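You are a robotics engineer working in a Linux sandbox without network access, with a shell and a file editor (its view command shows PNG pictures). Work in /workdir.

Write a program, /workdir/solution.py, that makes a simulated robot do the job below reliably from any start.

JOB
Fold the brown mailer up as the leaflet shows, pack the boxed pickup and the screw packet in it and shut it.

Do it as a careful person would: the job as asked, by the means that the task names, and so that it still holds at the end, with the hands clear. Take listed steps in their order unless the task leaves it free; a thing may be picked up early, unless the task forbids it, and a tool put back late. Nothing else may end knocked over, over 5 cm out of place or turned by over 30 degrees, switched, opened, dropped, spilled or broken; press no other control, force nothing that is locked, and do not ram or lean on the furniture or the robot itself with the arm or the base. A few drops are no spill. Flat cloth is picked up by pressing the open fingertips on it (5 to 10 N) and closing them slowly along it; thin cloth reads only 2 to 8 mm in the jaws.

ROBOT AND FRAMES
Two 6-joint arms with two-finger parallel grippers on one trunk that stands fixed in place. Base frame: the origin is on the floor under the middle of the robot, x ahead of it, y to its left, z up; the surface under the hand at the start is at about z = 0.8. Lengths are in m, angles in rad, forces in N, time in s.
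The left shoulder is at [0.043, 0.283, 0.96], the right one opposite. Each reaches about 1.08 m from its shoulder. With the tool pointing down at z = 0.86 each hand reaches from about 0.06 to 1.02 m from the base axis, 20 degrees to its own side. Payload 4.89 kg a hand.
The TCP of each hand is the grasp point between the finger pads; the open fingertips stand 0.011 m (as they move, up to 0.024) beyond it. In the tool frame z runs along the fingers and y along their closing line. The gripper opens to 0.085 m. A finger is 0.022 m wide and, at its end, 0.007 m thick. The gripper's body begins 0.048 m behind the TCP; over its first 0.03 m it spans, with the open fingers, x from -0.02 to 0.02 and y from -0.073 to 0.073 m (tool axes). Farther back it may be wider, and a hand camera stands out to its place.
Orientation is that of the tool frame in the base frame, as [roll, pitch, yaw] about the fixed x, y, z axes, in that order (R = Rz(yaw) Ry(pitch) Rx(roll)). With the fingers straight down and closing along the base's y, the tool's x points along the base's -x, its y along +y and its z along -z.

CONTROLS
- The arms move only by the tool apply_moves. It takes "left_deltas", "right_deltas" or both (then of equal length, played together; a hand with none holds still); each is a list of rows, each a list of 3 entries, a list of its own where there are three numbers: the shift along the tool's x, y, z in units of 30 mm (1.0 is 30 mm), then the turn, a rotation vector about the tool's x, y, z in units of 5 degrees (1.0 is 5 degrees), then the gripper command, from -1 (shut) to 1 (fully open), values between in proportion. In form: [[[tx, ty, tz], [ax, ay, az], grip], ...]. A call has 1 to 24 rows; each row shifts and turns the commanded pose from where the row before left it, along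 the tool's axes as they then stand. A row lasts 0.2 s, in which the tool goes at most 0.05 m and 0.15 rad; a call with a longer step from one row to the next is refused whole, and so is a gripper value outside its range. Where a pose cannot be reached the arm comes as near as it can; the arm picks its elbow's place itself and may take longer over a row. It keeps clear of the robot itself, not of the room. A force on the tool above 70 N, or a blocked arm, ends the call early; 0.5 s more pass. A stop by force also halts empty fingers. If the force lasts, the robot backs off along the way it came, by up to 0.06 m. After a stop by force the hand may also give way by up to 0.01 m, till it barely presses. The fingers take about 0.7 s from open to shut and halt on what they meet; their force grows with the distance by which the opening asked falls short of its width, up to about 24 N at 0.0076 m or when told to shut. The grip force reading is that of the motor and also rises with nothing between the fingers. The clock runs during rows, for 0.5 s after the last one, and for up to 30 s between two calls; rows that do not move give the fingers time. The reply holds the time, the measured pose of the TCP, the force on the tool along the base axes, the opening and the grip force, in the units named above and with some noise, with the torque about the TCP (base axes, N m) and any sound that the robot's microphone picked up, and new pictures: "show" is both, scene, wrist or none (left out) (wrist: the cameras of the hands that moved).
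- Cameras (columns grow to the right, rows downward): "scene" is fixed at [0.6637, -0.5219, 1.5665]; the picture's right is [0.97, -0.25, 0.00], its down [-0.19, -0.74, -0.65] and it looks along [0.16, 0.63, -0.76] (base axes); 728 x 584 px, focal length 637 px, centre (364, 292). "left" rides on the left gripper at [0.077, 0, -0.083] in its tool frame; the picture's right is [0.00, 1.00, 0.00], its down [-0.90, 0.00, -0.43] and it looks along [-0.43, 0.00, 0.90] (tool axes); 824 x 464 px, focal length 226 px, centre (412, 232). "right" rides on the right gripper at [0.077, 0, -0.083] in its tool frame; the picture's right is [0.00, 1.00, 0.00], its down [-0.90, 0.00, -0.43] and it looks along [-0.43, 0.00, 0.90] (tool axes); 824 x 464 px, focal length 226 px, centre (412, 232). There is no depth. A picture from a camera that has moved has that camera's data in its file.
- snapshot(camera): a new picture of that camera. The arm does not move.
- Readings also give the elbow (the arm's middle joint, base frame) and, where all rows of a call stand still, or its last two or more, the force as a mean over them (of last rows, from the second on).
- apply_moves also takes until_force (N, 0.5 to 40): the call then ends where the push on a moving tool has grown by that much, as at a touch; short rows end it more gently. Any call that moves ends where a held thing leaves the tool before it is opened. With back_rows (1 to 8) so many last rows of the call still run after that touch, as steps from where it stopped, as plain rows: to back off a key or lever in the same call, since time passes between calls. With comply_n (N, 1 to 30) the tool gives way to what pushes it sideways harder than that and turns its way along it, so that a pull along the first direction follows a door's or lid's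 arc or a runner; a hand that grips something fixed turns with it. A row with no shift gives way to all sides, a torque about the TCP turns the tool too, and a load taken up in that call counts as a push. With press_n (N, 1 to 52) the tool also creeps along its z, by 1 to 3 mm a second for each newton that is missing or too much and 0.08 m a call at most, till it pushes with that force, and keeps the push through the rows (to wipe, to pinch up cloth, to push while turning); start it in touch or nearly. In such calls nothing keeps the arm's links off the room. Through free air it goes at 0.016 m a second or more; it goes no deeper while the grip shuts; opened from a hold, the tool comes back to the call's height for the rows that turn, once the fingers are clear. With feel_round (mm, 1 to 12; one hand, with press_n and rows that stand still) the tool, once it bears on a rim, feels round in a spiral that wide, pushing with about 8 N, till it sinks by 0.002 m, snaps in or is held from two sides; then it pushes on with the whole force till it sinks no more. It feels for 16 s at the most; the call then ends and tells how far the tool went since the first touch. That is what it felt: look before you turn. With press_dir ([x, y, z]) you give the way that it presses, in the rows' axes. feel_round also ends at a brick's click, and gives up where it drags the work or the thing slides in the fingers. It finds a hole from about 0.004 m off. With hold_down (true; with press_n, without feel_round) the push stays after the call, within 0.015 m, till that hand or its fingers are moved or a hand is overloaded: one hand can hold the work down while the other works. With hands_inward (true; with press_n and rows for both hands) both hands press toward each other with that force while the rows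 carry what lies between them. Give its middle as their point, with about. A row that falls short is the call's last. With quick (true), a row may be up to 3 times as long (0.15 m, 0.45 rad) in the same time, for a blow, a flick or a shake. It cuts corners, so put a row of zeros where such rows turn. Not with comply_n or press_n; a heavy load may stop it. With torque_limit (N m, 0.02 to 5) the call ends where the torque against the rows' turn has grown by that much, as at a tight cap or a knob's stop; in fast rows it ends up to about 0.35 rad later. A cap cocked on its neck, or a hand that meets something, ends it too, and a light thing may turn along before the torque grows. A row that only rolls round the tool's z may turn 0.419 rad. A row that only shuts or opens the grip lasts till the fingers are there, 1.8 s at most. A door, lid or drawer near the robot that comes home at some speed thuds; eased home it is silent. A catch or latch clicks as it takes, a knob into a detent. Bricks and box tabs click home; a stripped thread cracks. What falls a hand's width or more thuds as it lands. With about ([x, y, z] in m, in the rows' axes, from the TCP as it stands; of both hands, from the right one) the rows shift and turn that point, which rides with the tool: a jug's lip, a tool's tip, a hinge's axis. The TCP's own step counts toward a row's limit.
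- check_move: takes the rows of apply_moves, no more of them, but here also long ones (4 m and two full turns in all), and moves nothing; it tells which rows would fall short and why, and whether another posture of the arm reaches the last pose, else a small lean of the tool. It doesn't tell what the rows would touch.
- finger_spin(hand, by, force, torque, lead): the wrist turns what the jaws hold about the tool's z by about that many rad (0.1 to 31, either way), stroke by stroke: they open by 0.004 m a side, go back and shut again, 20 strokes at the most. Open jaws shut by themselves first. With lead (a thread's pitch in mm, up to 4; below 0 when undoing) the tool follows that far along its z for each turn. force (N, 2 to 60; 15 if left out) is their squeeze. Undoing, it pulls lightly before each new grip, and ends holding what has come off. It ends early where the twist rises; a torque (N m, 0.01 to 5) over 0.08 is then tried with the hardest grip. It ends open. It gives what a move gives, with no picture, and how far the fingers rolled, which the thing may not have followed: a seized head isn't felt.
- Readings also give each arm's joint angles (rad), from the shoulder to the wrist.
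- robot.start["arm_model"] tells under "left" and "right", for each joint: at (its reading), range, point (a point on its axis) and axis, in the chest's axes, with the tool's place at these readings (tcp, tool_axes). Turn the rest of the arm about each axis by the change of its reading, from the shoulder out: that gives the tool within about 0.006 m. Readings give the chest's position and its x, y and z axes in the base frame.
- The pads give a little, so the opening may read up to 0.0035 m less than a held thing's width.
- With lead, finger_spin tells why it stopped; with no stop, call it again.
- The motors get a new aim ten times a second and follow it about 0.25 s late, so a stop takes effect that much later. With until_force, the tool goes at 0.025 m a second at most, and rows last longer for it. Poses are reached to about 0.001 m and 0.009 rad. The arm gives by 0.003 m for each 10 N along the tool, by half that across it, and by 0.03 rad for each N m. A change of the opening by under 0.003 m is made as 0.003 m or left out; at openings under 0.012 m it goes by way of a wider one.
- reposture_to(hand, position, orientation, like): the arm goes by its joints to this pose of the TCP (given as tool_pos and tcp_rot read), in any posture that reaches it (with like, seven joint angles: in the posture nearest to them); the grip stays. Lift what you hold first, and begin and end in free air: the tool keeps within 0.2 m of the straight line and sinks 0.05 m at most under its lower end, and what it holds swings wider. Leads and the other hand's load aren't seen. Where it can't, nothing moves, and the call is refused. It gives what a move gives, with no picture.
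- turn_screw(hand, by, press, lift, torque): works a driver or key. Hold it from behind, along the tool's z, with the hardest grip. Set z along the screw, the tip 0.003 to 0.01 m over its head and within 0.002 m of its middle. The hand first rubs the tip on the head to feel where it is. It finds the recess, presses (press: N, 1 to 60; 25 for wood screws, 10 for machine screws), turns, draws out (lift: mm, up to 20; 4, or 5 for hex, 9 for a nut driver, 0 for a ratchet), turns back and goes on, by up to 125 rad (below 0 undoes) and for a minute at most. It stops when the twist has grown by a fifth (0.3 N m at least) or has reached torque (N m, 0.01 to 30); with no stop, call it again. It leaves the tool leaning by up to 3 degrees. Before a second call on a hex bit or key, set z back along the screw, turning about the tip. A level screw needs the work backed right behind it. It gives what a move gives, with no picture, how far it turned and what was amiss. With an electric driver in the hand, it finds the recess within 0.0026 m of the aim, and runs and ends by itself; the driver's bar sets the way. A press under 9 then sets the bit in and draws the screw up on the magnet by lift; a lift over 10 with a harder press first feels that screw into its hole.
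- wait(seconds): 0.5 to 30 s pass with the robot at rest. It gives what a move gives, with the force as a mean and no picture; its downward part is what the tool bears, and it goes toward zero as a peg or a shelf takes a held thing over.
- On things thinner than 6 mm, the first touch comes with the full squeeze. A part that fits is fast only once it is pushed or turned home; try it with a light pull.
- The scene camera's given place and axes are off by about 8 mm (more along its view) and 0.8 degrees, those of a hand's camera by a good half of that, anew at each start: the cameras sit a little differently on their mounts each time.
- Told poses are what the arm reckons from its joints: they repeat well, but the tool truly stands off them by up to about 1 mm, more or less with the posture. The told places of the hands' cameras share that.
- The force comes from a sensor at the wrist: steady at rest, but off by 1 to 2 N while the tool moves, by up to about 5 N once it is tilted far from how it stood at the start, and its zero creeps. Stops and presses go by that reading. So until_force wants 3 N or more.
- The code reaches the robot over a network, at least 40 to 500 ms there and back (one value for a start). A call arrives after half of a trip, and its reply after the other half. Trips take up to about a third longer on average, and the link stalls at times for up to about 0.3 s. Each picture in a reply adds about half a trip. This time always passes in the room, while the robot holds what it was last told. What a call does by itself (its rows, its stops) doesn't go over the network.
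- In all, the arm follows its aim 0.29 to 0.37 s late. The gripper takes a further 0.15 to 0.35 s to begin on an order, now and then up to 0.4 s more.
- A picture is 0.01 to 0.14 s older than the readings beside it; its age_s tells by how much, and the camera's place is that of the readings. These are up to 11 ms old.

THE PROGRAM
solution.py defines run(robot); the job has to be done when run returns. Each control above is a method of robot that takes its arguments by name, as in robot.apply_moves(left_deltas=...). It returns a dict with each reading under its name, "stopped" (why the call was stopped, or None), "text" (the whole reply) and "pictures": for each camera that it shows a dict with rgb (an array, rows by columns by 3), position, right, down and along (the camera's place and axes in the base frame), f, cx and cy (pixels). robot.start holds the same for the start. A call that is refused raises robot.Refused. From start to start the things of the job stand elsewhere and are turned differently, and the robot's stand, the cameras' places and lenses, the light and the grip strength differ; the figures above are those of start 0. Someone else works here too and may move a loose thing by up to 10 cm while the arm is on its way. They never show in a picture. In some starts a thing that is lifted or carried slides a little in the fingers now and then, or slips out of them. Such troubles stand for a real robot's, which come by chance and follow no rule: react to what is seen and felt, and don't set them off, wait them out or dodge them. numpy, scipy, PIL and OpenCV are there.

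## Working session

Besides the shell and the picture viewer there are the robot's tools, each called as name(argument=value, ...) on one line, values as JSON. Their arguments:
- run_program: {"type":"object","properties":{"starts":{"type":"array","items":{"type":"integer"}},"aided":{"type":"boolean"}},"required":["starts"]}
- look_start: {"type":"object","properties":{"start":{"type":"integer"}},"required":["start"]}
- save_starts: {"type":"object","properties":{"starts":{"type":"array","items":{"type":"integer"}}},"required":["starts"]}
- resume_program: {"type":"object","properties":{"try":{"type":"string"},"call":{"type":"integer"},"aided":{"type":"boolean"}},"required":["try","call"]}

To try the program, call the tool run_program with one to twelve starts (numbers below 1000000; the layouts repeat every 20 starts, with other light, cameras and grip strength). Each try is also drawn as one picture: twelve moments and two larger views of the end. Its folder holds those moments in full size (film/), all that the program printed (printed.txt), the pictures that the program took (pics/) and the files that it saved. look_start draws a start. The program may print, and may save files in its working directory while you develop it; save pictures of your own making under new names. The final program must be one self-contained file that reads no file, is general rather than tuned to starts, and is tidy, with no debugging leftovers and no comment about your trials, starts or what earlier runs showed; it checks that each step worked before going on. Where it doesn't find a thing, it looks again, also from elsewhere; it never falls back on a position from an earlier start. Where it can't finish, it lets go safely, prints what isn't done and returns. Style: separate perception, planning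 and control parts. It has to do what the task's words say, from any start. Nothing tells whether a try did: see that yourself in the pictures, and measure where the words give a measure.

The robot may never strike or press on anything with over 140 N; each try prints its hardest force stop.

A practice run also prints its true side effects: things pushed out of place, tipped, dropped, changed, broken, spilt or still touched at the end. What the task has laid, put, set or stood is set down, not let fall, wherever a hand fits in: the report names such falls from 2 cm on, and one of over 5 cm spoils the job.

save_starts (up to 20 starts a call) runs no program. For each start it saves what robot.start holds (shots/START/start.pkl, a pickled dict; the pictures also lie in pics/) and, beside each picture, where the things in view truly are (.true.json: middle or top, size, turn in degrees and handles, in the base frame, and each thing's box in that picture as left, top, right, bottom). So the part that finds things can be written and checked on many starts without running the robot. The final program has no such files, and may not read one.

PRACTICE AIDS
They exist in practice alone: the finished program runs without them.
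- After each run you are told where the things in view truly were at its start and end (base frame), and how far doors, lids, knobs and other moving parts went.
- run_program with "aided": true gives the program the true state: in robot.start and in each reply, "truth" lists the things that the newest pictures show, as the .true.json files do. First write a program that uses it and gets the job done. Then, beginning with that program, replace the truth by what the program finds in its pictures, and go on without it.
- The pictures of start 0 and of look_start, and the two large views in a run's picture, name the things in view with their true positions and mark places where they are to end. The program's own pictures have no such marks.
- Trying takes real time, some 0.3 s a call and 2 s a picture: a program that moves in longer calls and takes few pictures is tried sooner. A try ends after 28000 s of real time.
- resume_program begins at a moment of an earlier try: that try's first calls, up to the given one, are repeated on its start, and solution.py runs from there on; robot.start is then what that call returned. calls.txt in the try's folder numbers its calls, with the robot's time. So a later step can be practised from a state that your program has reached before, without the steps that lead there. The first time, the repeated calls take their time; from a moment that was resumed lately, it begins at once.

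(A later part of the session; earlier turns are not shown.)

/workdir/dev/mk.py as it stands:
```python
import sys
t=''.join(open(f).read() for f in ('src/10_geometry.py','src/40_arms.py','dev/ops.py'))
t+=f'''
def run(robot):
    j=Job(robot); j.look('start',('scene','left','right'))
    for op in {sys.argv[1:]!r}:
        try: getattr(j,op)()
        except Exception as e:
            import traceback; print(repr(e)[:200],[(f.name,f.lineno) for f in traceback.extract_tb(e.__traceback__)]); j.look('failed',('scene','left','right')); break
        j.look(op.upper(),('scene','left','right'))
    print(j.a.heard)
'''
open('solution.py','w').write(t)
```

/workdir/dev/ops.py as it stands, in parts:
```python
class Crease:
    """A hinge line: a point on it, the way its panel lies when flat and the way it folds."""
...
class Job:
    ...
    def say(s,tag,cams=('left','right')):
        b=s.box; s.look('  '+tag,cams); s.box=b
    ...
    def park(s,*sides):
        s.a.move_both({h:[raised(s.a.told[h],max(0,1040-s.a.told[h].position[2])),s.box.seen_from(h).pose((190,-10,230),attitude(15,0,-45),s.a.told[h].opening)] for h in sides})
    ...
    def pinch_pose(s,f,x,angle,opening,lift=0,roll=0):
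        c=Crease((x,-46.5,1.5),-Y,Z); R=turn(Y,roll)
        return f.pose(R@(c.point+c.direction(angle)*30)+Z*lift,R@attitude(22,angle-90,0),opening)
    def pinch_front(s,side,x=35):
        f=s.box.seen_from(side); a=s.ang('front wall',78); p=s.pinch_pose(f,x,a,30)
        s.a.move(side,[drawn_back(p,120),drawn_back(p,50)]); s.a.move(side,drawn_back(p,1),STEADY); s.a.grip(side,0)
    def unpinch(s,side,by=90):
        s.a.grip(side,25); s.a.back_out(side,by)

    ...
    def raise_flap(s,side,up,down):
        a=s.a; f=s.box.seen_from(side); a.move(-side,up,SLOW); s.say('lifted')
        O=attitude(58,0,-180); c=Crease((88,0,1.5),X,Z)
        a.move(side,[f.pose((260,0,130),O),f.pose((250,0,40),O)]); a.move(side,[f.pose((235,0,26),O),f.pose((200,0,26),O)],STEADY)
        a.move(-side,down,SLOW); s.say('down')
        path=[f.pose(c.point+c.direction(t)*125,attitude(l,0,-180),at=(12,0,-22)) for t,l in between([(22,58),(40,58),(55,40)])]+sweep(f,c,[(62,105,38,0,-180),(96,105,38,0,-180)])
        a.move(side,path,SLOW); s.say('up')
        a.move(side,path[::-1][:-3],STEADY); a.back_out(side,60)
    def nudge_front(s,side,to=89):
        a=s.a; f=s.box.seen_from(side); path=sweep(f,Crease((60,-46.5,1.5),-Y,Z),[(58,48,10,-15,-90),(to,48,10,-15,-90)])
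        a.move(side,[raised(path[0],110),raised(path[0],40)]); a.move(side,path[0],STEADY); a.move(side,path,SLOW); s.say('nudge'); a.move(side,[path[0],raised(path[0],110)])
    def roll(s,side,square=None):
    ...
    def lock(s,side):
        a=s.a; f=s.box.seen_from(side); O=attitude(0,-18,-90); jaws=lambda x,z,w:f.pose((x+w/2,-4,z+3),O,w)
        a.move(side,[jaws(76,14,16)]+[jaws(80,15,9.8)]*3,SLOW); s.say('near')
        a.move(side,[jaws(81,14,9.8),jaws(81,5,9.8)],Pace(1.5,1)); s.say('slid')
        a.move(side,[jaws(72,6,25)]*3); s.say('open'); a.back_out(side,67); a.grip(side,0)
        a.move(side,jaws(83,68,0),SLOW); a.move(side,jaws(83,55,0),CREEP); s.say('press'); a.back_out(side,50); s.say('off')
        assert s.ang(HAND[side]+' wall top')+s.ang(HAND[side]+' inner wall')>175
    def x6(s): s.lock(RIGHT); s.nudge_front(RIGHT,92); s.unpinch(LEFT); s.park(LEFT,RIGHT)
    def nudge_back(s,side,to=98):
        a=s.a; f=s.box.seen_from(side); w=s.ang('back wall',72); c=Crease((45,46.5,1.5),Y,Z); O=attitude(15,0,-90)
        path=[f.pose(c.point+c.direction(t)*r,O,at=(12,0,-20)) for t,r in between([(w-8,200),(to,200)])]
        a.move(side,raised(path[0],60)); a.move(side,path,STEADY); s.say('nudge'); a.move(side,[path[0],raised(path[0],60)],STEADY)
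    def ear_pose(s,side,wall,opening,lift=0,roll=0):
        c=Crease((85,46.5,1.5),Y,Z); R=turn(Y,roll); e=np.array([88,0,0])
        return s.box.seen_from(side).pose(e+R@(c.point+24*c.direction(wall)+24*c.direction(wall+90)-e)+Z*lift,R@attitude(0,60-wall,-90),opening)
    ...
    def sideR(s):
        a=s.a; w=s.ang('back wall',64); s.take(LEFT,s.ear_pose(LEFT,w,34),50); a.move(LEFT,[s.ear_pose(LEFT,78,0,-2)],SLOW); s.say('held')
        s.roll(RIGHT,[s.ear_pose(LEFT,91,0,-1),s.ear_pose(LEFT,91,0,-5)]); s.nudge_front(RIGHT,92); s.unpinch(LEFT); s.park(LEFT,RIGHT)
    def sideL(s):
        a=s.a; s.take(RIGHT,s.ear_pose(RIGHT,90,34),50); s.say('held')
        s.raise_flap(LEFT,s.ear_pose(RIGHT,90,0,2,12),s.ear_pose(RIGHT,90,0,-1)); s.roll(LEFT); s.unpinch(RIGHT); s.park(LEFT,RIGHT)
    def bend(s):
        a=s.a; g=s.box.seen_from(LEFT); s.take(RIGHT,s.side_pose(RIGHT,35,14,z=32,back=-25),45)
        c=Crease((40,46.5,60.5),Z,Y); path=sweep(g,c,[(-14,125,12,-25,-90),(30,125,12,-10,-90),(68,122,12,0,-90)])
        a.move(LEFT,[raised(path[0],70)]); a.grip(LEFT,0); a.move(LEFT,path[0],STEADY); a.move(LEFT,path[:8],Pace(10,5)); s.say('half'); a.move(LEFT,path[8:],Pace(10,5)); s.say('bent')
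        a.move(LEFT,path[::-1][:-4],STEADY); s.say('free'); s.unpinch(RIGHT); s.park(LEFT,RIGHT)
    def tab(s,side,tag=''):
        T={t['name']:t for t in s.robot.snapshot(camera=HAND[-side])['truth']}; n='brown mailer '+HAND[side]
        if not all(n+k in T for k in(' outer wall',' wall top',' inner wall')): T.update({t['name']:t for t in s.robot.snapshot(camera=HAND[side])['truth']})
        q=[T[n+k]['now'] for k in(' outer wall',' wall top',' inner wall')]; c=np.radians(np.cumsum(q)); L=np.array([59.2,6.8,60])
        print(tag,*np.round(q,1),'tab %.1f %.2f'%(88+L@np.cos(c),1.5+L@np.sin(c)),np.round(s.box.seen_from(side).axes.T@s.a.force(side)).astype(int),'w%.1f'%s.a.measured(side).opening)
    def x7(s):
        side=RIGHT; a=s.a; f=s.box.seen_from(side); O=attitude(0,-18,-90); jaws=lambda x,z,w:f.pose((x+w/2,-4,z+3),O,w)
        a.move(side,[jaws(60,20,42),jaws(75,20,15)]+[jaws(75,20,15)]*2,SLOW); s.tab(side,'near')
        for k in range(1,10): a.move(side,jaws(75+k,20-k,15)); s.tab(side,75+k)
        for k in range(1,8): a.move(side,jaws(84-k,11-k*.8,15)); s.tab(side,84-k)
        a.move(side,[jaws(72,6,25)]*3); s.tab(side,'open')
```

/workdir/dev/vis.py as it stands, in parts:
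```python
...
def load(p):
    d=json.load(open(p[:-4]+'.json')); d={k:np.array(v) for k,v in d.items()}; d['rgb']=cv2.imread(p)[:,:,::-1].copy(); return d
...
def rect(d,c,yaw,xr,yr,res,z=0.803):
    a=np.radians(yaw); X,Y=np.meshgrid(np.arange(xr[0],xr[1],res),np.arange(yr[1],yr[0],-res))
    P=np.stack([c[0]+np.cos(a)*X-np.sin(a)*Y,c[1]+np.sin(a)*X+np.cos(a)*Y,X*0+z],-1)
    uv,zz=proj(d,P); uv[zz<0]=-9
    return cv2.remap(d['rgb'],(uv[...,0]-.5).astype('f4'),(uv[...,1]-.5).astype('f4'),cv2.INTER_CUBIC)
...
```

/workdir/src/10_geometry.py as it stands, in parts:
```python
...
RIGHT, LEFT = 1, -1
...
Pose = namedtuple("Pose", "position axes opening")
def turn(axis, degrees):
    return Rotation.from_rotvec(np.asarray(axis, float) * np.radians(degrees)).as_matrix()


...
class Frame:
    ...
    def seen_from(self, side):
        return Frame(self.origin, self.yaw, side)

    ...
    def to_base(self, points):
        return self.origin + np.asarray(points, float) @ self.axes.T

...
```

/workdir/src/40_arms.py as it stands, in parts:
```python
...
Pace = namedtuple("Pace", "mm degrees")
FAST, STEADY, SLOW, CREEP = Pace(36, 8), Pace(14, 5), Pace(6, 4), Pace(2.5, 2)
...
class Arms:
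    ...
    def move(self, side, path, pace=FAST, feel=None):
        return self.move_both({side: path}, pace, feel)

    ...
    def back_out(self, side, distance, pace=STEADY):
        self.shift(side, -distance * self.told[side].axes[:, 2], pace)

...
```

```bash
cd /workdir && python3 - <<'E'
t=open('dev/ops.py').read()
a=t.index("        a.move(side,[jaws(60,20,42)")
t=t[:a]+'''        a.move(side,[jaws(76,14,16)]+[jaws(80,16,9.8)]*3,SLOW); s.tab(side,'near')
        for k in range(1,4): a.move(side,jaws(80+k,16,9.8)); s.tab(side,80+k)
        for k in range(1,4): a.move(side,jaws(83,16-1.5*k,9.8)); s.tab(side,'down')
        for k in range(1,4): a.move(side,jaws(83-k,11.5-k*.5,9.8)); s.tab(side,83-k)
        a.move(side,[jaws(81.5,10,9.8)]+[jaws(80,10,13)]*3); s.tab(side,'w13')
        for k in range(1,7): a.move(side,jaws(80-k*.6,10-k*.6,13)); s.tab(side,80-k*.6)
        a.move(side,[jaws(72,6,25)]*3); s.tab(side,'open')
'''
open('dev/ops.py','w').write(t)
E
python3 dev/mk.py x7
```

```text
(no output)
```

resume_program(try="028_start13", call=235, aided=true)

```text
start 13: the program ran to its end; ended at 473 s after 42 calls; force stops 0; side effects: order box left back ear is still touched; order box right inner is still touched; picture: runs/030_start13/film.png
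truly, at the start (base frame, m): brown mailer middle [0.629, -0.102, 0.801], turned -83.0 degrees; boxed pickup middle [0.871, 0.053, 0.809], turned -164.0 degrees; brown mailer inside top [0.633, -0.101, 0.803], turned -83.0 degrees; screw packet middle [0.763, -0.382, 0.808], turned -101.0 degrees; brown mailer right front ear middle [0.567, -0.215, 0.801], turned to -0.0 degrees (shut 90.0, open 0.0); brown mailer right inner wall middle [0.65, -0.283, 0.801], turned to -0.0 degrees (shut 90.0, open 0.0); brown mailer right wall top middle [0.647, -0.252, 0.801], turned to -0.0 degrees (shut 90.0, open 0.0); brown mailer right outer wall middle [0.643, -0.219, 0.801], turned to -0.0 degrees (shut 90.0, open 0.0); brown mailer front wall middle [0.554, -0.11, 0.801], turned to -0.0 degrees (shut 90.0, open 0.0); brown mailer right back ear middle [0.715, -0.197, 0.801], turned to 0.0 degrees (shut 90.0, open 0.0); felt polishing block middle [0.539, -0.557, 0.818], turned -104.0 degrees; brown mailer back wall middle [0.705, -0.093, 0.801], turned to -0.0 degrees (shut 90.0, open 0.0); brown mailer right lid wing middle [0.79, -0.182, 0.801], turned to 0.0 degrees (shut 90.0, open 0.0); brown mailer left front ear middle [0.543, -0.006, 0.801], turned to -0.0 degrees (shut 90.0, open 0.0); brown mailer left outer wall middle [0.616, 0.015, 0.801], turned to -0.0 degrees (shut 90.0, open 0.0); brown mailer lid middle [0.779, -0.084, 0.801], turned to -0.0 degrees (shut 90.0, open 0.0)
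truly, at the end (base frame, m): brown mailer middle [0.533, -0.032, 0.802], turned -91.0 degrees; boxed pickup middle [0.871, 0.053, 0.809], turned -164.0 degrees; brown mailer inside top [0.537, -0.032, 0.803], turned -91.0 degrees; screw packet middle [0.763, -0.382, 0.808], turned -101.0 degrees; brown mailer right outer wall middle [0.532, -0.12, 0.832], turned to 89.6 degrees (shut 90.0, open 0.0); brown mailer right inner wall middle [0.533, -0.112, 0.835], turned to 105.9 degrees (shut 90.0, open 0.0); brown mailer right front ear middle [0.502, -0.117, 0.832], turned to 89.3 degrees (shut 90.0, open 0.0); brown mailer left back ear middle [0.56, 0.053, 0.829], turned to 88.5 degrees (shut 90.0, open 0.0); brown mailer right wall top middle [0.532, -0.117, 0.862], turned to 69.9 degrees (shut 90.0, open 0.0); brown mailer left front ear middle [0.503, 0.055, 0.832], turned to 85.1 degrees (shut 90.0, open 0.0); brown mailer left outer wall middle [0.534, 0.086, 0.802], turned to 0.9 degrees (shut 90.0, open 0.0); brown mailer left lid wing middle [0.578, 0.066, 0.905], turned to 0.2 degrees (shut 90.0, open 0.0); brown mailer left wall top middle [0.535, 0.119, 0.802], turned to 1.1 degrees (shut 90.0, open 0.0); brown mailer front wall middle [0.482, -0.031, 0.831], turned to 81.4 degrees (shut 90.0, open 0.0); brown mailer back wall middle [0.579, -0.032, 0.831], turned to 91.5 degrees (shut 90.0, open 0.0); brown mailer right lid wing middle [0.576, -0.13, 0.905], turned to 0.0 degrees (shut 90.0, open 0.0)
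truly, parts that move: brown mailer right front ear turns from 90 (shut) to 0 (open) degrees: -0 at the start, -0 to 89.6 on the way, 89.3 at the end; brown mailer right inner wall turns from 90 (shut) to 0 (open) degrees: -0 at the start, -0 to 110.8 on the way, 105.9 at the end; brown mailer right wall top turns from 90 (shut) to 0 (open) degrees: -0 at the start, -0 to 87.2 on the way, 69.9 at the end; brown mailer right outer wall turns from 90 (shut) to 0 (open) degrees: -0 at the start, -0 to 90.1 on the way, 89.6 at the end; brown mailer front wall turns from 90 (shut) to 0 (open) degrees: -0 at the start, -0 to 81.4 on the way, 81.4 at the end; brown mailer right back ear turns from 90 (shut) to 0 (open) degrees: 0 at the start, 0 to 89.6 on the way, 89.4 at the end; brown mailer back wall turns from 90 (shut) to 0 (open) degrees: -0 at the start, -0 to 91.5 on the way, 91.5 at the end; brown mailer right lid wing turns from 90 (shut) to 0 (open) degrees: 0 at the start, 0 to 0 on the way, 0 at the end
start #3 ([532, -31, 801], -91, 0) fw=81 riw=67 row=90 rwt=87 L[-1  0  9]w3 e0 R[0 0 0]w44 e0
near 90.0 69.5 110.5 tab 81.6 3.08 [ 2 -1 -2] w9.6
81 90.0 69.4 110.6 tab 81.6 3.09 [-1 -1 -3] w9.6
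82 90.0 69.3 110.7 tab 81.6 3.10 [-3  0 -3] w9.6
83 90.0 69.3 110.8 tab 81.7 3.10 [-5  1 -3] w9.6
down 90.0 69.2 110.8 tab 81.6 3.11 [-3  1 -2] w9.6
down 90.0 69.2 110.8 tab 81.6 3.11 [-2  0  0] w9.6
down 90.0 69.3 110.8 tab 81.7 3.10 [-1 -1  3] w9.6
82 90.0 69.3 110.7 tab 81.6 3.10 [ 1 -1  4] w9.6
81 90.0 69.4 110.6 tab 81.6 3.09 [ 3 -1  7] w9.6
80 90.0 69.4 110.6 tab 81.6 3.09 [ 6 -2  6] w9.6
w13 89.8 69.4 108.5 tab 79.4 3.16 [0 0 0] w12.7
79.4 89.8 69.5 108.3 tab 79.3 3.16 [0 0 1] w12.7
78.8 89.8 69.5 107.3 tab 78.3 3.21 [1 0 1] w12.7
78.2 89.7 69.6 106.8 tab 77.9 3.24 [0 0 0] w12.7
77.6 89.7 69.6 106.3 tab 77.3 3.28 [2 0 2] w13.2
77.0 89.7 69.6 106.3 tab 77.3 3.28 [2 0 2] w13.2
76.4 89.7 69.7 106.0 tab 77.1 3.28 [ 4 -2  2] w13.2
open 89.6 70.0 105.9 tab 77.3 3.25 [ 1 -1  0] w25.2
X7 #42 ([533, -32, 802], -91, 0) bw=92 fw=81 riw=106 row=90 rwt=70 L[ 0 -1  8]w3 e1 R[ 1 -1  0]w25 e1
[]
```

```bash
cd /workdir && ls runs/019_start13/pics | head -4; grep -l "wall top" -r runs/01[89]_start13 runs/02[0-3]_start13 | head; python3 - <<'E'
import sys; sys.path.insert(0,'dev')
from vis import *
import glob
# slot close-ups from flat state
out=[]
for f,c,yaw in [('runs/024_start13/pics/189_left.png',(.5305,-.030),-92),('runs/024_start13/pics/145_left.png',(.5305,-.030),-92),('runs/024_start13/pics/146_right.png',(.5305,-.030),-92),('runs/028_start13/pics/235_right.png',(.532,-.031),-91)]:
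    try: d=load(f)
    except Exception as e: print(e); continue
    im=rect(d,c,yaw,(-.1,.1),(-.022,.022),.0002); out.append((255*(im/255.)**.7).astype('u1'))
cv2.imwrite('view/a.png',np.vstack(out)[:,:,::-1])
E
```

```text
288_scene.json
288_scene.png
289_left.json
289_left.png
[Errno 2] No such file or directory: 'runs/024_start13/pics/189_left.json'
[Errno 2] No such file or directory: 'runs/024_start13/pics/145_left.json'
[Errno 2] No such file or directory: 'runs/024_start13/pics/146_right.json'
[Errno 2] No such file or directory: 'runs/028_start13/pics/235_right.json'Traceback (most recent call last):
  File "<stdin>", line 10, in <module>
    return _nx.concatenate(arrs, 0, dtype=dtype, casting=casting)
           ~~~~~~~~~~~~~~~^^^^^^^^^^^^^^^^^^^^^^^^^^^^^^^^^^^^^^^
ValueError: need at least one array to concatenate
```

View /workdir/view/a.png

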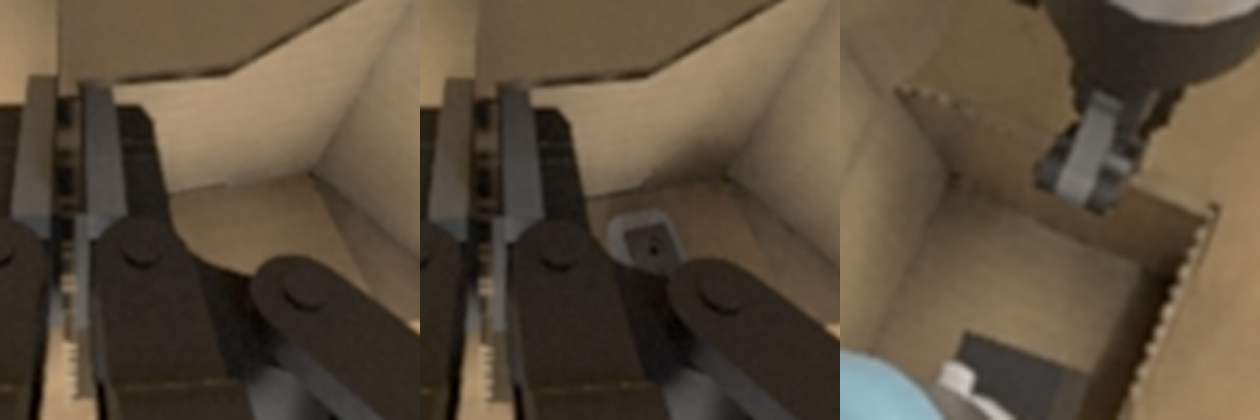

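```bash
cd /workdir && python3 - <<'E'
t=open('dev/ops.py').read()
a=t.index("        a.move(side,[jaws(76,14,16)]+[jaws(80,16,9.8)]*3,SLOW); s.tab")
t=t[:a]+'''        p=a.told[LEFT]; c=s.box.to_base((0,46.5,1.5)); R=turn(s.box.axes[:,0],-4); a.move(LEFT,Pose(c+R@(p.position-c),R@p.axes,0),SLOW); s.say('eased')
        a.move(side,[jaws(76,14,16)]+[jaws(80,17,9.8)]*3,SLOW); s.tab(side,'near')
        for k in range(1,5): a.move(side,jaws(80,17-3*k,9.8)); s.tab(side,'down')
        a.move(side,[jaws(85,5,0)]*3); s.tab(side,'shut')
        a.move(side,[jaws(89,7,0)]*2); s.tab(side,'out')
        a.move(side,[jaws(83,7,12.5)]*3); s.tab(side,'w13')
        for k in range(1,9): a.move(side,jaws(83-k*.7,7-k*.3,12.5)); s.tab(side,83-k*.7)
        a.move(side,[jaws(72,6,25)]*3); s.tab(side,'open')
'''
open('dev/ops.py','w').write(t)
E
python3 dev/mk.py x7
```

```text
(no output)
```

resume_program(try="028_start13", call=235, aided=true)

```text
start 13: the program ran to its end; ended at 475 s after 43 calls; force stops 0; side effects: order box left back ear is still touched; picture: runs/031_start13/film.png
truly, at the start (base frame, m): brown mailer middle [0.629, -0.102, 0.801], turned -83.0 degrees; boxed pickup middle [0.871, 0.053, 0.809], turned -164.0 degrees; brown mailer inside top [0.633, -0.101, 0.803], turned -83.0 degrees; screw packet middle [0.763, -0.382, 0.808], turned -101.0 degrees; brown mailer right front ear middle [0.567, -0.215, 0.801], turned to -0.0 degrees (shut 90.0, open 0.0); brown mailer right inner wall middle [0.65, -0.283, 0.801], turned to -0.0 degrees (shut 90.0, open 0.0); brown mailer right wall top middle [0.647, -0.252, 0.801], turned to -0.0 degrees (shut 90.0, open 0.0); brown mailer right outer wall middle [0.643, -0.219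, 0.801], turned to -0.0 degrees (shut 90.0, open 0.0); brown mailer front wall middle [0.554, -0.11, 0.801], turned to -0.0 degrees (shut 90.0, open 0.0); brown mailer right back ear middle [0.715, -0.197, 0.801], turned to 0.0 degrees (shut 90.0, open 0.0); felt polishing block middle [0.539, -0.557, 0.818], turned -104.0 degrees; brown mailer back wall middle [0.705, -0.093, 0.801], turned to -0.0 degrees (shut 90.0, open 0.0); brown mailer right lid wing middle [0.79, -0.182, 0.801], turned to 0.0 degrees (shut 90.0, open 0.0); brown mailer left front ear middle [0.543, -0.006, 0.801], turned to -0.0 degrees (shut 90.0, open 0.0); brown mailer left outer wall middle [0.616, 0.015, 0.801], turned to -0.0 degrees (shut 90.0, open 0.0); brown mailer lid middle [0.779, -0.084, 0.801], turned to -0.0 degrees (shut 90.0, open 0.0)
truly, at the end (base frame, m): brown mailer middle [0.536, -0.032, 0.802], turned -90.0 degrees; boxed pickup middle [0.871, 0.053, 0.809], turned -164.0 degrees; brown mailer inside top [0.54, -0.032, 0.803], turned -90.0 degrees; screw packet middle [0.763, -0.382, 0.808], turned -101.0 degrees; brown mailer right front ear middle [0.509, -0.118, 0.83], turned to 89.4 degrees (shut 90.0, open 0.0); brown mailer right inner wall middle [0.536, -0.114, 0.833], turned to 99.4 degrees (shut 90.0, open 0.0); brown mailer right outer wall middle [0.536, -0.121, 0.831], turned to 89.6 degrees (shut 90.0, open 0.0); brown mailer left back ear middle [0.562, 0.053, 0.83], turned to 87.8 degrees (shut 90.0, open 0.0); brown mailer right wall top middle [0.536, -0.118, 0.861], turned to 79.8 degrees (shut 90.0, open 0.0); brown mailer left front ear middle [0.508, 0.054, 0.83], turned to 85.1 degrees (shut 90.0, open 0.0); brown mailer right back ear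 middle [0.563, -0.117, 0.83], turned to 89.4 degrees (shut 90.0, open 0.0); brown mailer left outer wall middle [0.535, 0.086, 0.802], turned to 0.9 degrees (shut 90.0, open 0.0); brown mailer left lid wing middle [0.585, 0.066, 0.905], turned to 0.2 degrees (shut 90.0, open 0.0); brown mailer left wall top middle [0.535, 0.119, 0.803], turned to 1.1 degrees (shut 90.0, open 0.0); brown mailer front wall middle [0.488, -0.033, 0.831], turned to 88.3 degrees (shut 90.0, open 0.0); brown mailer back wall middle [0.583, -0.032, 0.831], turned to 88.3 degrees (shut 90.0, open 0.0)
truly, parts that move: brown mailer right front ear turns from 90 (shut) to 0 (open) degrees: -0 at the start, -0 to 89.6 on the way, 89.4 at the end; brown mailer right inner wall turns from 90 (shut) to 0 (open) degrees: -0 at the start, -0 to 109.7 on the way, 99.4 at the end; brown mailer right wall top turns from 90 (shut) to 0 (open) degrees: -0 at the start, -0 to 87.3 on the way, 79.8 at the end; brown mailer right outer wall turns from 90 (shut) to 0 (open) degrees: -0 at the start, -0 to 90.1 on the way, 89.6 at the end; brown mailer front wall turns from 90 (shut) to 0 (open) degrees: -0 at the start, -0 to 88.3 on the way, 88.3 at the end; brown mailer right back ear turns from 90 (shut) to 0 (open) degrees: 0 at the start, 0 to 89.6 on the way, 89.4 at the end; brown mailer back wall turns from 90 (shut) to 0 (open) degrees: -0 at the start, -0 to 88.3 on the way, 88.3 at the end; brown mailer right lid wing turns from 90 (shut) to 0 (open) degrees: 0 at the start, 0 to 0 on the way, 0 at the end
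start #3 ([532, -31, 801], -91, 0) fw=81 riw=67 row=90 rwt=87 L[-1  0  9]w3 e0 R[0 0 0]w44 e0
  eased #6 ([532, -31, 801], -91, 0) bw=88 fw=81 riw=67 row=90 rwt=87 L[-2 -2  8]w3 e0 R[0 0 1]w44 e0
near 89.9 70.4 109.7 tab 81.7 2.99 [ 3 -2 -2] w9.6
down 89.9 70.9 109.2 tab 81.7 2.94 [ 3 -2  0] w9.6
down 90.0 71.3 108.9 tab 81.8 2.88 [ 3 -3  4] w9.6
down 90.0 72.7 107.5 tab 81.7 2.72 [ 4 -5 12] w9.6
   > 15 heard: click
down 90.1 79.9 100.5 tab 81.7 1.88 [ 4 -5 14] w9.6
shut 90.1 80.3 100.2 tab 81.8 1.84 [ 4 -5 14] w9.1
out 89.7 80.3 100.1 tab 81.7 1.88 [-3 -4  9] w9.6
w13 89.7 80.1 100.2 tab 81.6 1.90 [-2  0  2] w12.5
82.3 89.7 80.1 100.2 tab 81.6 1.90 [-1  0  1] w12.5
81.6 89.7 80.1 100.2 tab 81.6 1.90 [0 0 0] w12.0
80.9 89.6 79.8 99.5 tab 80.6 1.96 [0 0 0] w12.0
80.2 89.6 79.8 99.4 tab 80.5 1.96 [ 1 -1  0] w12.0
79.5 89.6 79.8 99.4 tab 80.5 1.96 [ 0 -1  0] w12.0
78.8 89.6 79.8 99.4 tab 80.5 1.96 [ 4 -2  0] w12.5
78.1 89.6 79.8 99.4 tab 80.5 1.96 [ 4 -2  0] w12.5
77.4 89.8 79.8 99.4 tab 80.5 1.94 [ 5 -2  0] w12.5
open 89.6 79.8 99.4 tab 80.5 1.96 [ 1 -1 -1] w25.7
X7 #43 ([536, -32, 802], -90, 0) bw=88 fw=88 riw=99 row=90 rwt=80 L[-1  1  6]w3 e1 R[ 1 -1 -1]w26 e1
['heard: click']
```

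```bash
cd /workdir
python3 - <<'E'
t=open('dev/ops.py').read()
a=t.index("        a.move(side,[jaws(76,14,16)]+[jaws(80,15,9.8)]*3"); b=t.index("    def nudge_back")
t=t[:a]+'''        for w in(9.8,10.6,9):
            a.heard.clear(); a.move(side,[jaws(76,15,16)]+[jaws(80,19,w)]*3,SLOW); s.tab(side,'near')
            a.move(side,[jaws(80,4,w)]*4,Pace(1.5,1)); s.tab(side,'slid')
            if a.heard: break
        assert a.heard
        a.move(side,[jaws(72,9,25)]*3); s.say('open'); a.back_out(side,80)
'''+t[b:]
t=t.replace("[s.ear_pose(LEFT,91,0,-1),s.ear_pose(LEFT,91,0,-5)]); s.nudge_front(RIGHT,92)","[s.ear_pose(LEFT,87,0,-1),s.ear_pose(LEFT,87,0,-4)])")
a=t.index("    def sideL(s):"); b=t.index("        c=Crease((40,46.5,60.5),Z,Y)")
t=t[:a]+'''    def sideL(s):
        a=s.a; g=s.box.seen_from(RIGHT); s.pinch_front(RIGHT); s.say('held')
        s.raise_flap(LEFT,[s.pinch_pose(g,35,88,0,15,4),s.pinch_pose(g,35,88,0,30,8)],s.pinch_pose(g,35,88,0)); s.roll(LEFT); s.unpinch(RIGHT); s.park(LEFT,RIGHT)
    def bend(s):
        a=s.a; g=s.box.seen_from(LEFT); s.pinch_front(RIGHT)
'''+t[b:]
t=t[:t.index("    def x7(s)")]
open('dev/ops.py','w').write(t)
E
python3 dev/mk.py sideR sideL bend
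```

```text
(no output)
```

resume_program(try="026_start13", call=211, aided=true)

```text
start 13: the program ran to its end; ended at 568 s after 107 calls; force stops 0; side effects: none; picture: runs/032_start13/film.png
truly, at the start (base frame, m): brown mailer middle [0.629, -0.102, 0.801], turned -83.0 degrees; boxed pickup middle [0.871, 0.053, 0.809], turned -164.0 degrees; brown mailer inside top [0.633, -0.101, 0.803], turned -83.0 degrees; screw packet middle [0.763, -0.382, 0.808], turned -101.0 degrees; brown mailer right front ear middle [0.567, -0.215, 0.801], turned to -0.0 degrees (shut 90.0, open 0.0); brown mailer right inner wall middle [0.65, -0.283, 0.801], turned to -0.0 degrees (shut 90.0, open 0.0); brown mailer right wall top middle [0.647, -0.252, 0.801], turned to -0.0 degrees (shut 90.0, open 0.0); brown mailer right outer wall middle [0.643, -0.219, 0.801], turned to -0.0 degrees (shut 90.0, open 0.0); brown mailer front wall middle [0.554, -0.11, 0.801], turned to -0.0 degrees (shut 90.0, open 0.0); brown mailer right back ear middle [0.715, -0.197, 0.801], turned to 0.0 degrees (shut 90.0, open 0.0); felt polishing block middle [0.539, -0.557, 0.818], turned -104.0 degrees; brown mailer back wall middle [0.705, -0.093, 0.801], turned to -0.0 degrees (shut 90.0, open 0.0); brown mailer right lid wing middle [0.79, -0.182, 0.801], turned to 0.0 degrees (shut 90.0, open 0.0); brown mailer left front ear middle [0.543, -0.006, 0.801], turned to -0.0 degrees (shut 90.0, open 0.0); brown mailer left outer wall middle [0.616, 0.015, 0.801], turned to -0.0 degrees (shut 90.0, open 0.0); brown mailer lid middle [0.779, -0.084, 0.801], turned to -0.0 degrees (shut 90.0, open 0.0)
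truly, at the end (base frame, m): brown mailer middle [0.534, -0.031, 0.801], turned -91.0 degrees; boxed pickup middle [0.871, 0.053, 0.809], turned -164.0 degrees; brown mailer inside top [0.538, -0.031, 0.803], turned -91.0 degrees; screw packet middle [0.763, -0.382, 0.808], turned -101.0 degrees; brown mailer right lid wing middle [0.602, -0.131, 0.899], turned to 0.0 degrees (shut 90.0, open 0.0); brown mailer left lid wing middle [0.606, 0.066, 0.899], turned to 0.2 degrees (shut 90.0, open 0.0); brown mailer right wall top middle [0.532, -0.116, 0.861], turned to 80.8 degrees (shut 90.0, open 0.0); brown mailer left wall top middle [0.536, 0.054, 0.861], turned to 80.6 degrees (shut 90.0, open 0.0); brown mailer tuck flap middle [0.641, -0.033, 0.96], turned to -1.5 degrees (shut 90.0, open 0.0); brown mailer right outer wall middle [0.532, -0.119, 0.831], turned to 89.6 degrees (shut 90.0, open 0.0); brown mailer right inner wall middle [0.533, -0.112, 0.833], turned to 98.4 degrees (shut 90.0, open 0.0); brown mailer right front ear middle [0.506, -0.116, 0.83], turned to 89.4 degrees (shut 90.0, open 0.0); brown mailer left outer wall middle [0.536, 0.058, 0.831], turned to 89.6 degrees (shut 90.0, open 0.0); brown mailer left inner wall middle [0.536, 0.05, 0.833], turned to 98.7 degrees (shut 90.0, open 0.0); brown mailer lid middle [0.604, -0.032, 0.899], turned to -29.6 degrees (shut 90.0, open 0.0); brown mailer front wall middle [0.487, -0.03, 0.831], turned to 89.2 degrees (shut 90.0, open 0.0)
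truly, parts that move: brown mailer right front ear turns from 90 (shut) to 0 (open) degrees: -0 at the start, -0 to 96.7 on the way, 89.4 at the end; brown mailer right inner wall turns from 90 (shut) to 0 (open) degrees: -0 at the start, -0 to 105.1 on the way, 98.4 at the end; brown mailer right wall top turns from 90 (shut) to 0 (open) degrees: -0 at the start, -0 to 88.7 on the way, 80.8 at the end; brown mailer right outer wall turns from 90 (shut) to 0 (open) degrees: -0 at the start, -0 to 91.3 on the way, 89.6 at the end; brown mailer front wall turns from 90 (shut) to 0 (open) degrees: -0 at the start, -0 to 89.7 on the way, 89.2 at the end; brown mailer right back ear turns from 90 (shut) to 0 (open) degrees: 0 at the start, 0 to 95.3 on the way, 89.4 at the end; brown mailer back wall turns from 90 (shut) to 0 (open) degrees: -0 at the start, -0 to 89.4 on the way, 89.1 at the end; brown mailer right lid wing turns from 90 (shut) to 0 (open) degrees: 0 at the start, 0 to 0 on the way, 0 at the end
L[-1  0  2]w3 e1 R[ 1 -1  0]w70 e1
  r2 #17 ([533, -31, 802], -91, 0) bw=78 riw=8 row=90 rwt=9 L[-1  0  3]w3 e1 R[ 3 -1  0]w70 e0
  level #21 ([532, -31, 801], -92, 0) bw=88 riw=10 row=90 rwt=77 L[-1  0  6]w3 e3 R[1 0 1]w70 e1
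  low #24 ([533, -32, 801], -91, 0) bw=88 fw=81 riw=64 row=89 rwt=89 L[-1  0  6]w3 e3 R[0 0 2]w44 e2
near 89.8 74.3 105.1 tab 80.8 2.57 [ 3 -1 -1] w10.1
   > 27 heard: click
   > 27 stopped in row 11 (right hand): the held thing left the tool; the commanded pose is now the measured one
slid 89.8 81.0 99.1 tab 81.4 1.79 [ 4 -1  3] w10.1
  open #32 ([534, -31, 802], -91, 0) bw=88 fw=88 riw=98 row=90 rwt=81 L[0 0 0]w3 e3 R[ 1 -1  0]w25 e0
SIDER #39 ([534, -31, 801], -91, 0) riw=98 row=90 rwt=81 L[ 0 -1  1]w25 e3 R[1 0 2]w25 e1
  held #44 ([533, -31, 811], -91, 11) bw=88 fw=89 riw=98 row=90 rwt=81 L[ 0 -1  1]w25 e3 R[1 0 1]w3 e1
  lifted #47 ([534, -31, 833], -91, 8) bw=88 fw=89 riw=98 row=90 rwt=81 L[ 0 -1  1]w25 e3 R[0 0 1]w3 e1
  down #52 ([534, -31, 803], -91, 1) bw=88 fw=89 liw=6 low=14 lwt=7 riw=98 row=90 rwt=81 L[0 2 1]w0 e3 R[ 2 -1  1]w3 e1
  up #56 ([534, -31, 803], -91, 1) fw=89 liw=6 low=90 lwt=7 riw=98 row=90 rwt=81 L[-1  1  0]w0 e2 R[1 0 0]w3 e1
  r1 #63 ([534, -31, 803], -91, 1) bw=88 fw=89 low=56 riw=98 row=90 rwt=81 L[-1  0  0]w70 e3 R[1 0 0]w3 e1
  r2 #66 ([534, -32, 803], -91, 1) bw=88 fw=89 liw=7 low=90 lwt=8 riw=98 row=90 rwt=81 L[-1  1 -1]w70 e3 R[1 0 1]w3 e0
  level #69 ([534, -31, 802], -91, 0) fw=88 liw=13 low=90 lwt=73 riw=98 row=90 rwt=81 L[1 0 2]w71 e3 R[ 0  0 -2]w3 e1
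  low #72 ([534, -31, 802], -91, 0) fw=88 liw=55 low=90 lwt=99 riw=98 row=90 rwt=81 L[0 0 2]w45 e4 R[ 0 -1  0]w3 e1
near 89.9 70.6 109.5 tab 81.7 2.97 [ 0  0 -4] w9.1
   > 75 heard: click
slid 89.8 80.5 99.9 tab 81.7 1.85 [ 0  0 11] w9.6
  open #79 ([535, -31, 803], -91, 1) fw=89 liw=99 low=90 lwt=80 riw=98 row=90 rwt=81 L[-1  0  0]w25 e4 R[1 0 0]w3 e1
SIDEL #86 ([534, -31, 801], -91, 0) fw=89 liw=99 low=90 lwt=80 riw=98 row=90 rwt=81 L[-1  0  0]w25 e4 R[0 0 1]w25 e0
  half #95 ([535, -31, 802], -91, 0) bw=86 fw=89 liw=99 l=-16 riw=98 row=90 rwt=81 tf=-4 L[ 1 -1  1]w0 e4 R[1 1 2]w3 e1
  bent #98 ([534, -31, 802], -91, 0) bw=87 fw=89 liw=99 l=-60 riw=98 row=90 rwt=81 tf=-5 L[0 0 1]w0 e5 R[0 1 1]w3 e1
  free #101 ([534, -31, 802], -91, 0) bw=89 fw=89 liw=99 l=-30 riw=98 row=90 rwt=81 L[-1  0  0]w0 e4 R[0 0 1]w3 e0
BEND #107 ([534, -31, 801], -91, 0) fw=89 liw=99 low=90 lwt=81 l=-30 riw=98 row=90 rwt=81 L[0 1 0]w0 e5 R[1 0 1]w25 e0
['heard: click']
```

```bash
cd /workdir && ls && ls src dev st runs
```

```text
dev
geo.py
pics
runs
shots
solution.py
src
st
start0
view
dev:
e1.py
e2.py
e3.py
kin.py
lib0.py
mk.py
ops.py
q.sh
q2.sh
reach.py
replica.py
sim.py
vis.py

runs:
002_start4
003_start13
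004_start13
005_start13
006_start13
007_start13
008_start13
009_start13
010_start13
011_start13
012_start13
013_start13
014_start13
015_start13
016_start13
017_start13
018_start13
019_start13
020_start13
021_start13
022_start13
023_start13
024_start13
025_start13
026_start13
027_start13
028_start13
029_start13
030_start13
031_start13
032_start13

src:
10_geometry.py
40_arms.py

st:
back.pkl
back1.log
back1.pkl
back2.log
back2.pkl
bend.log
bend.pkl
carry.log
carry.pkl
earsL.log
earsL.pkl
earsR.log
earsR.pkl
front.log
front.pkl
liftR.log
liftR.pkl
rollR.log
rollR.pkl
sideL.log
sideL.pkl
sideR.log
sideR.pkl
```

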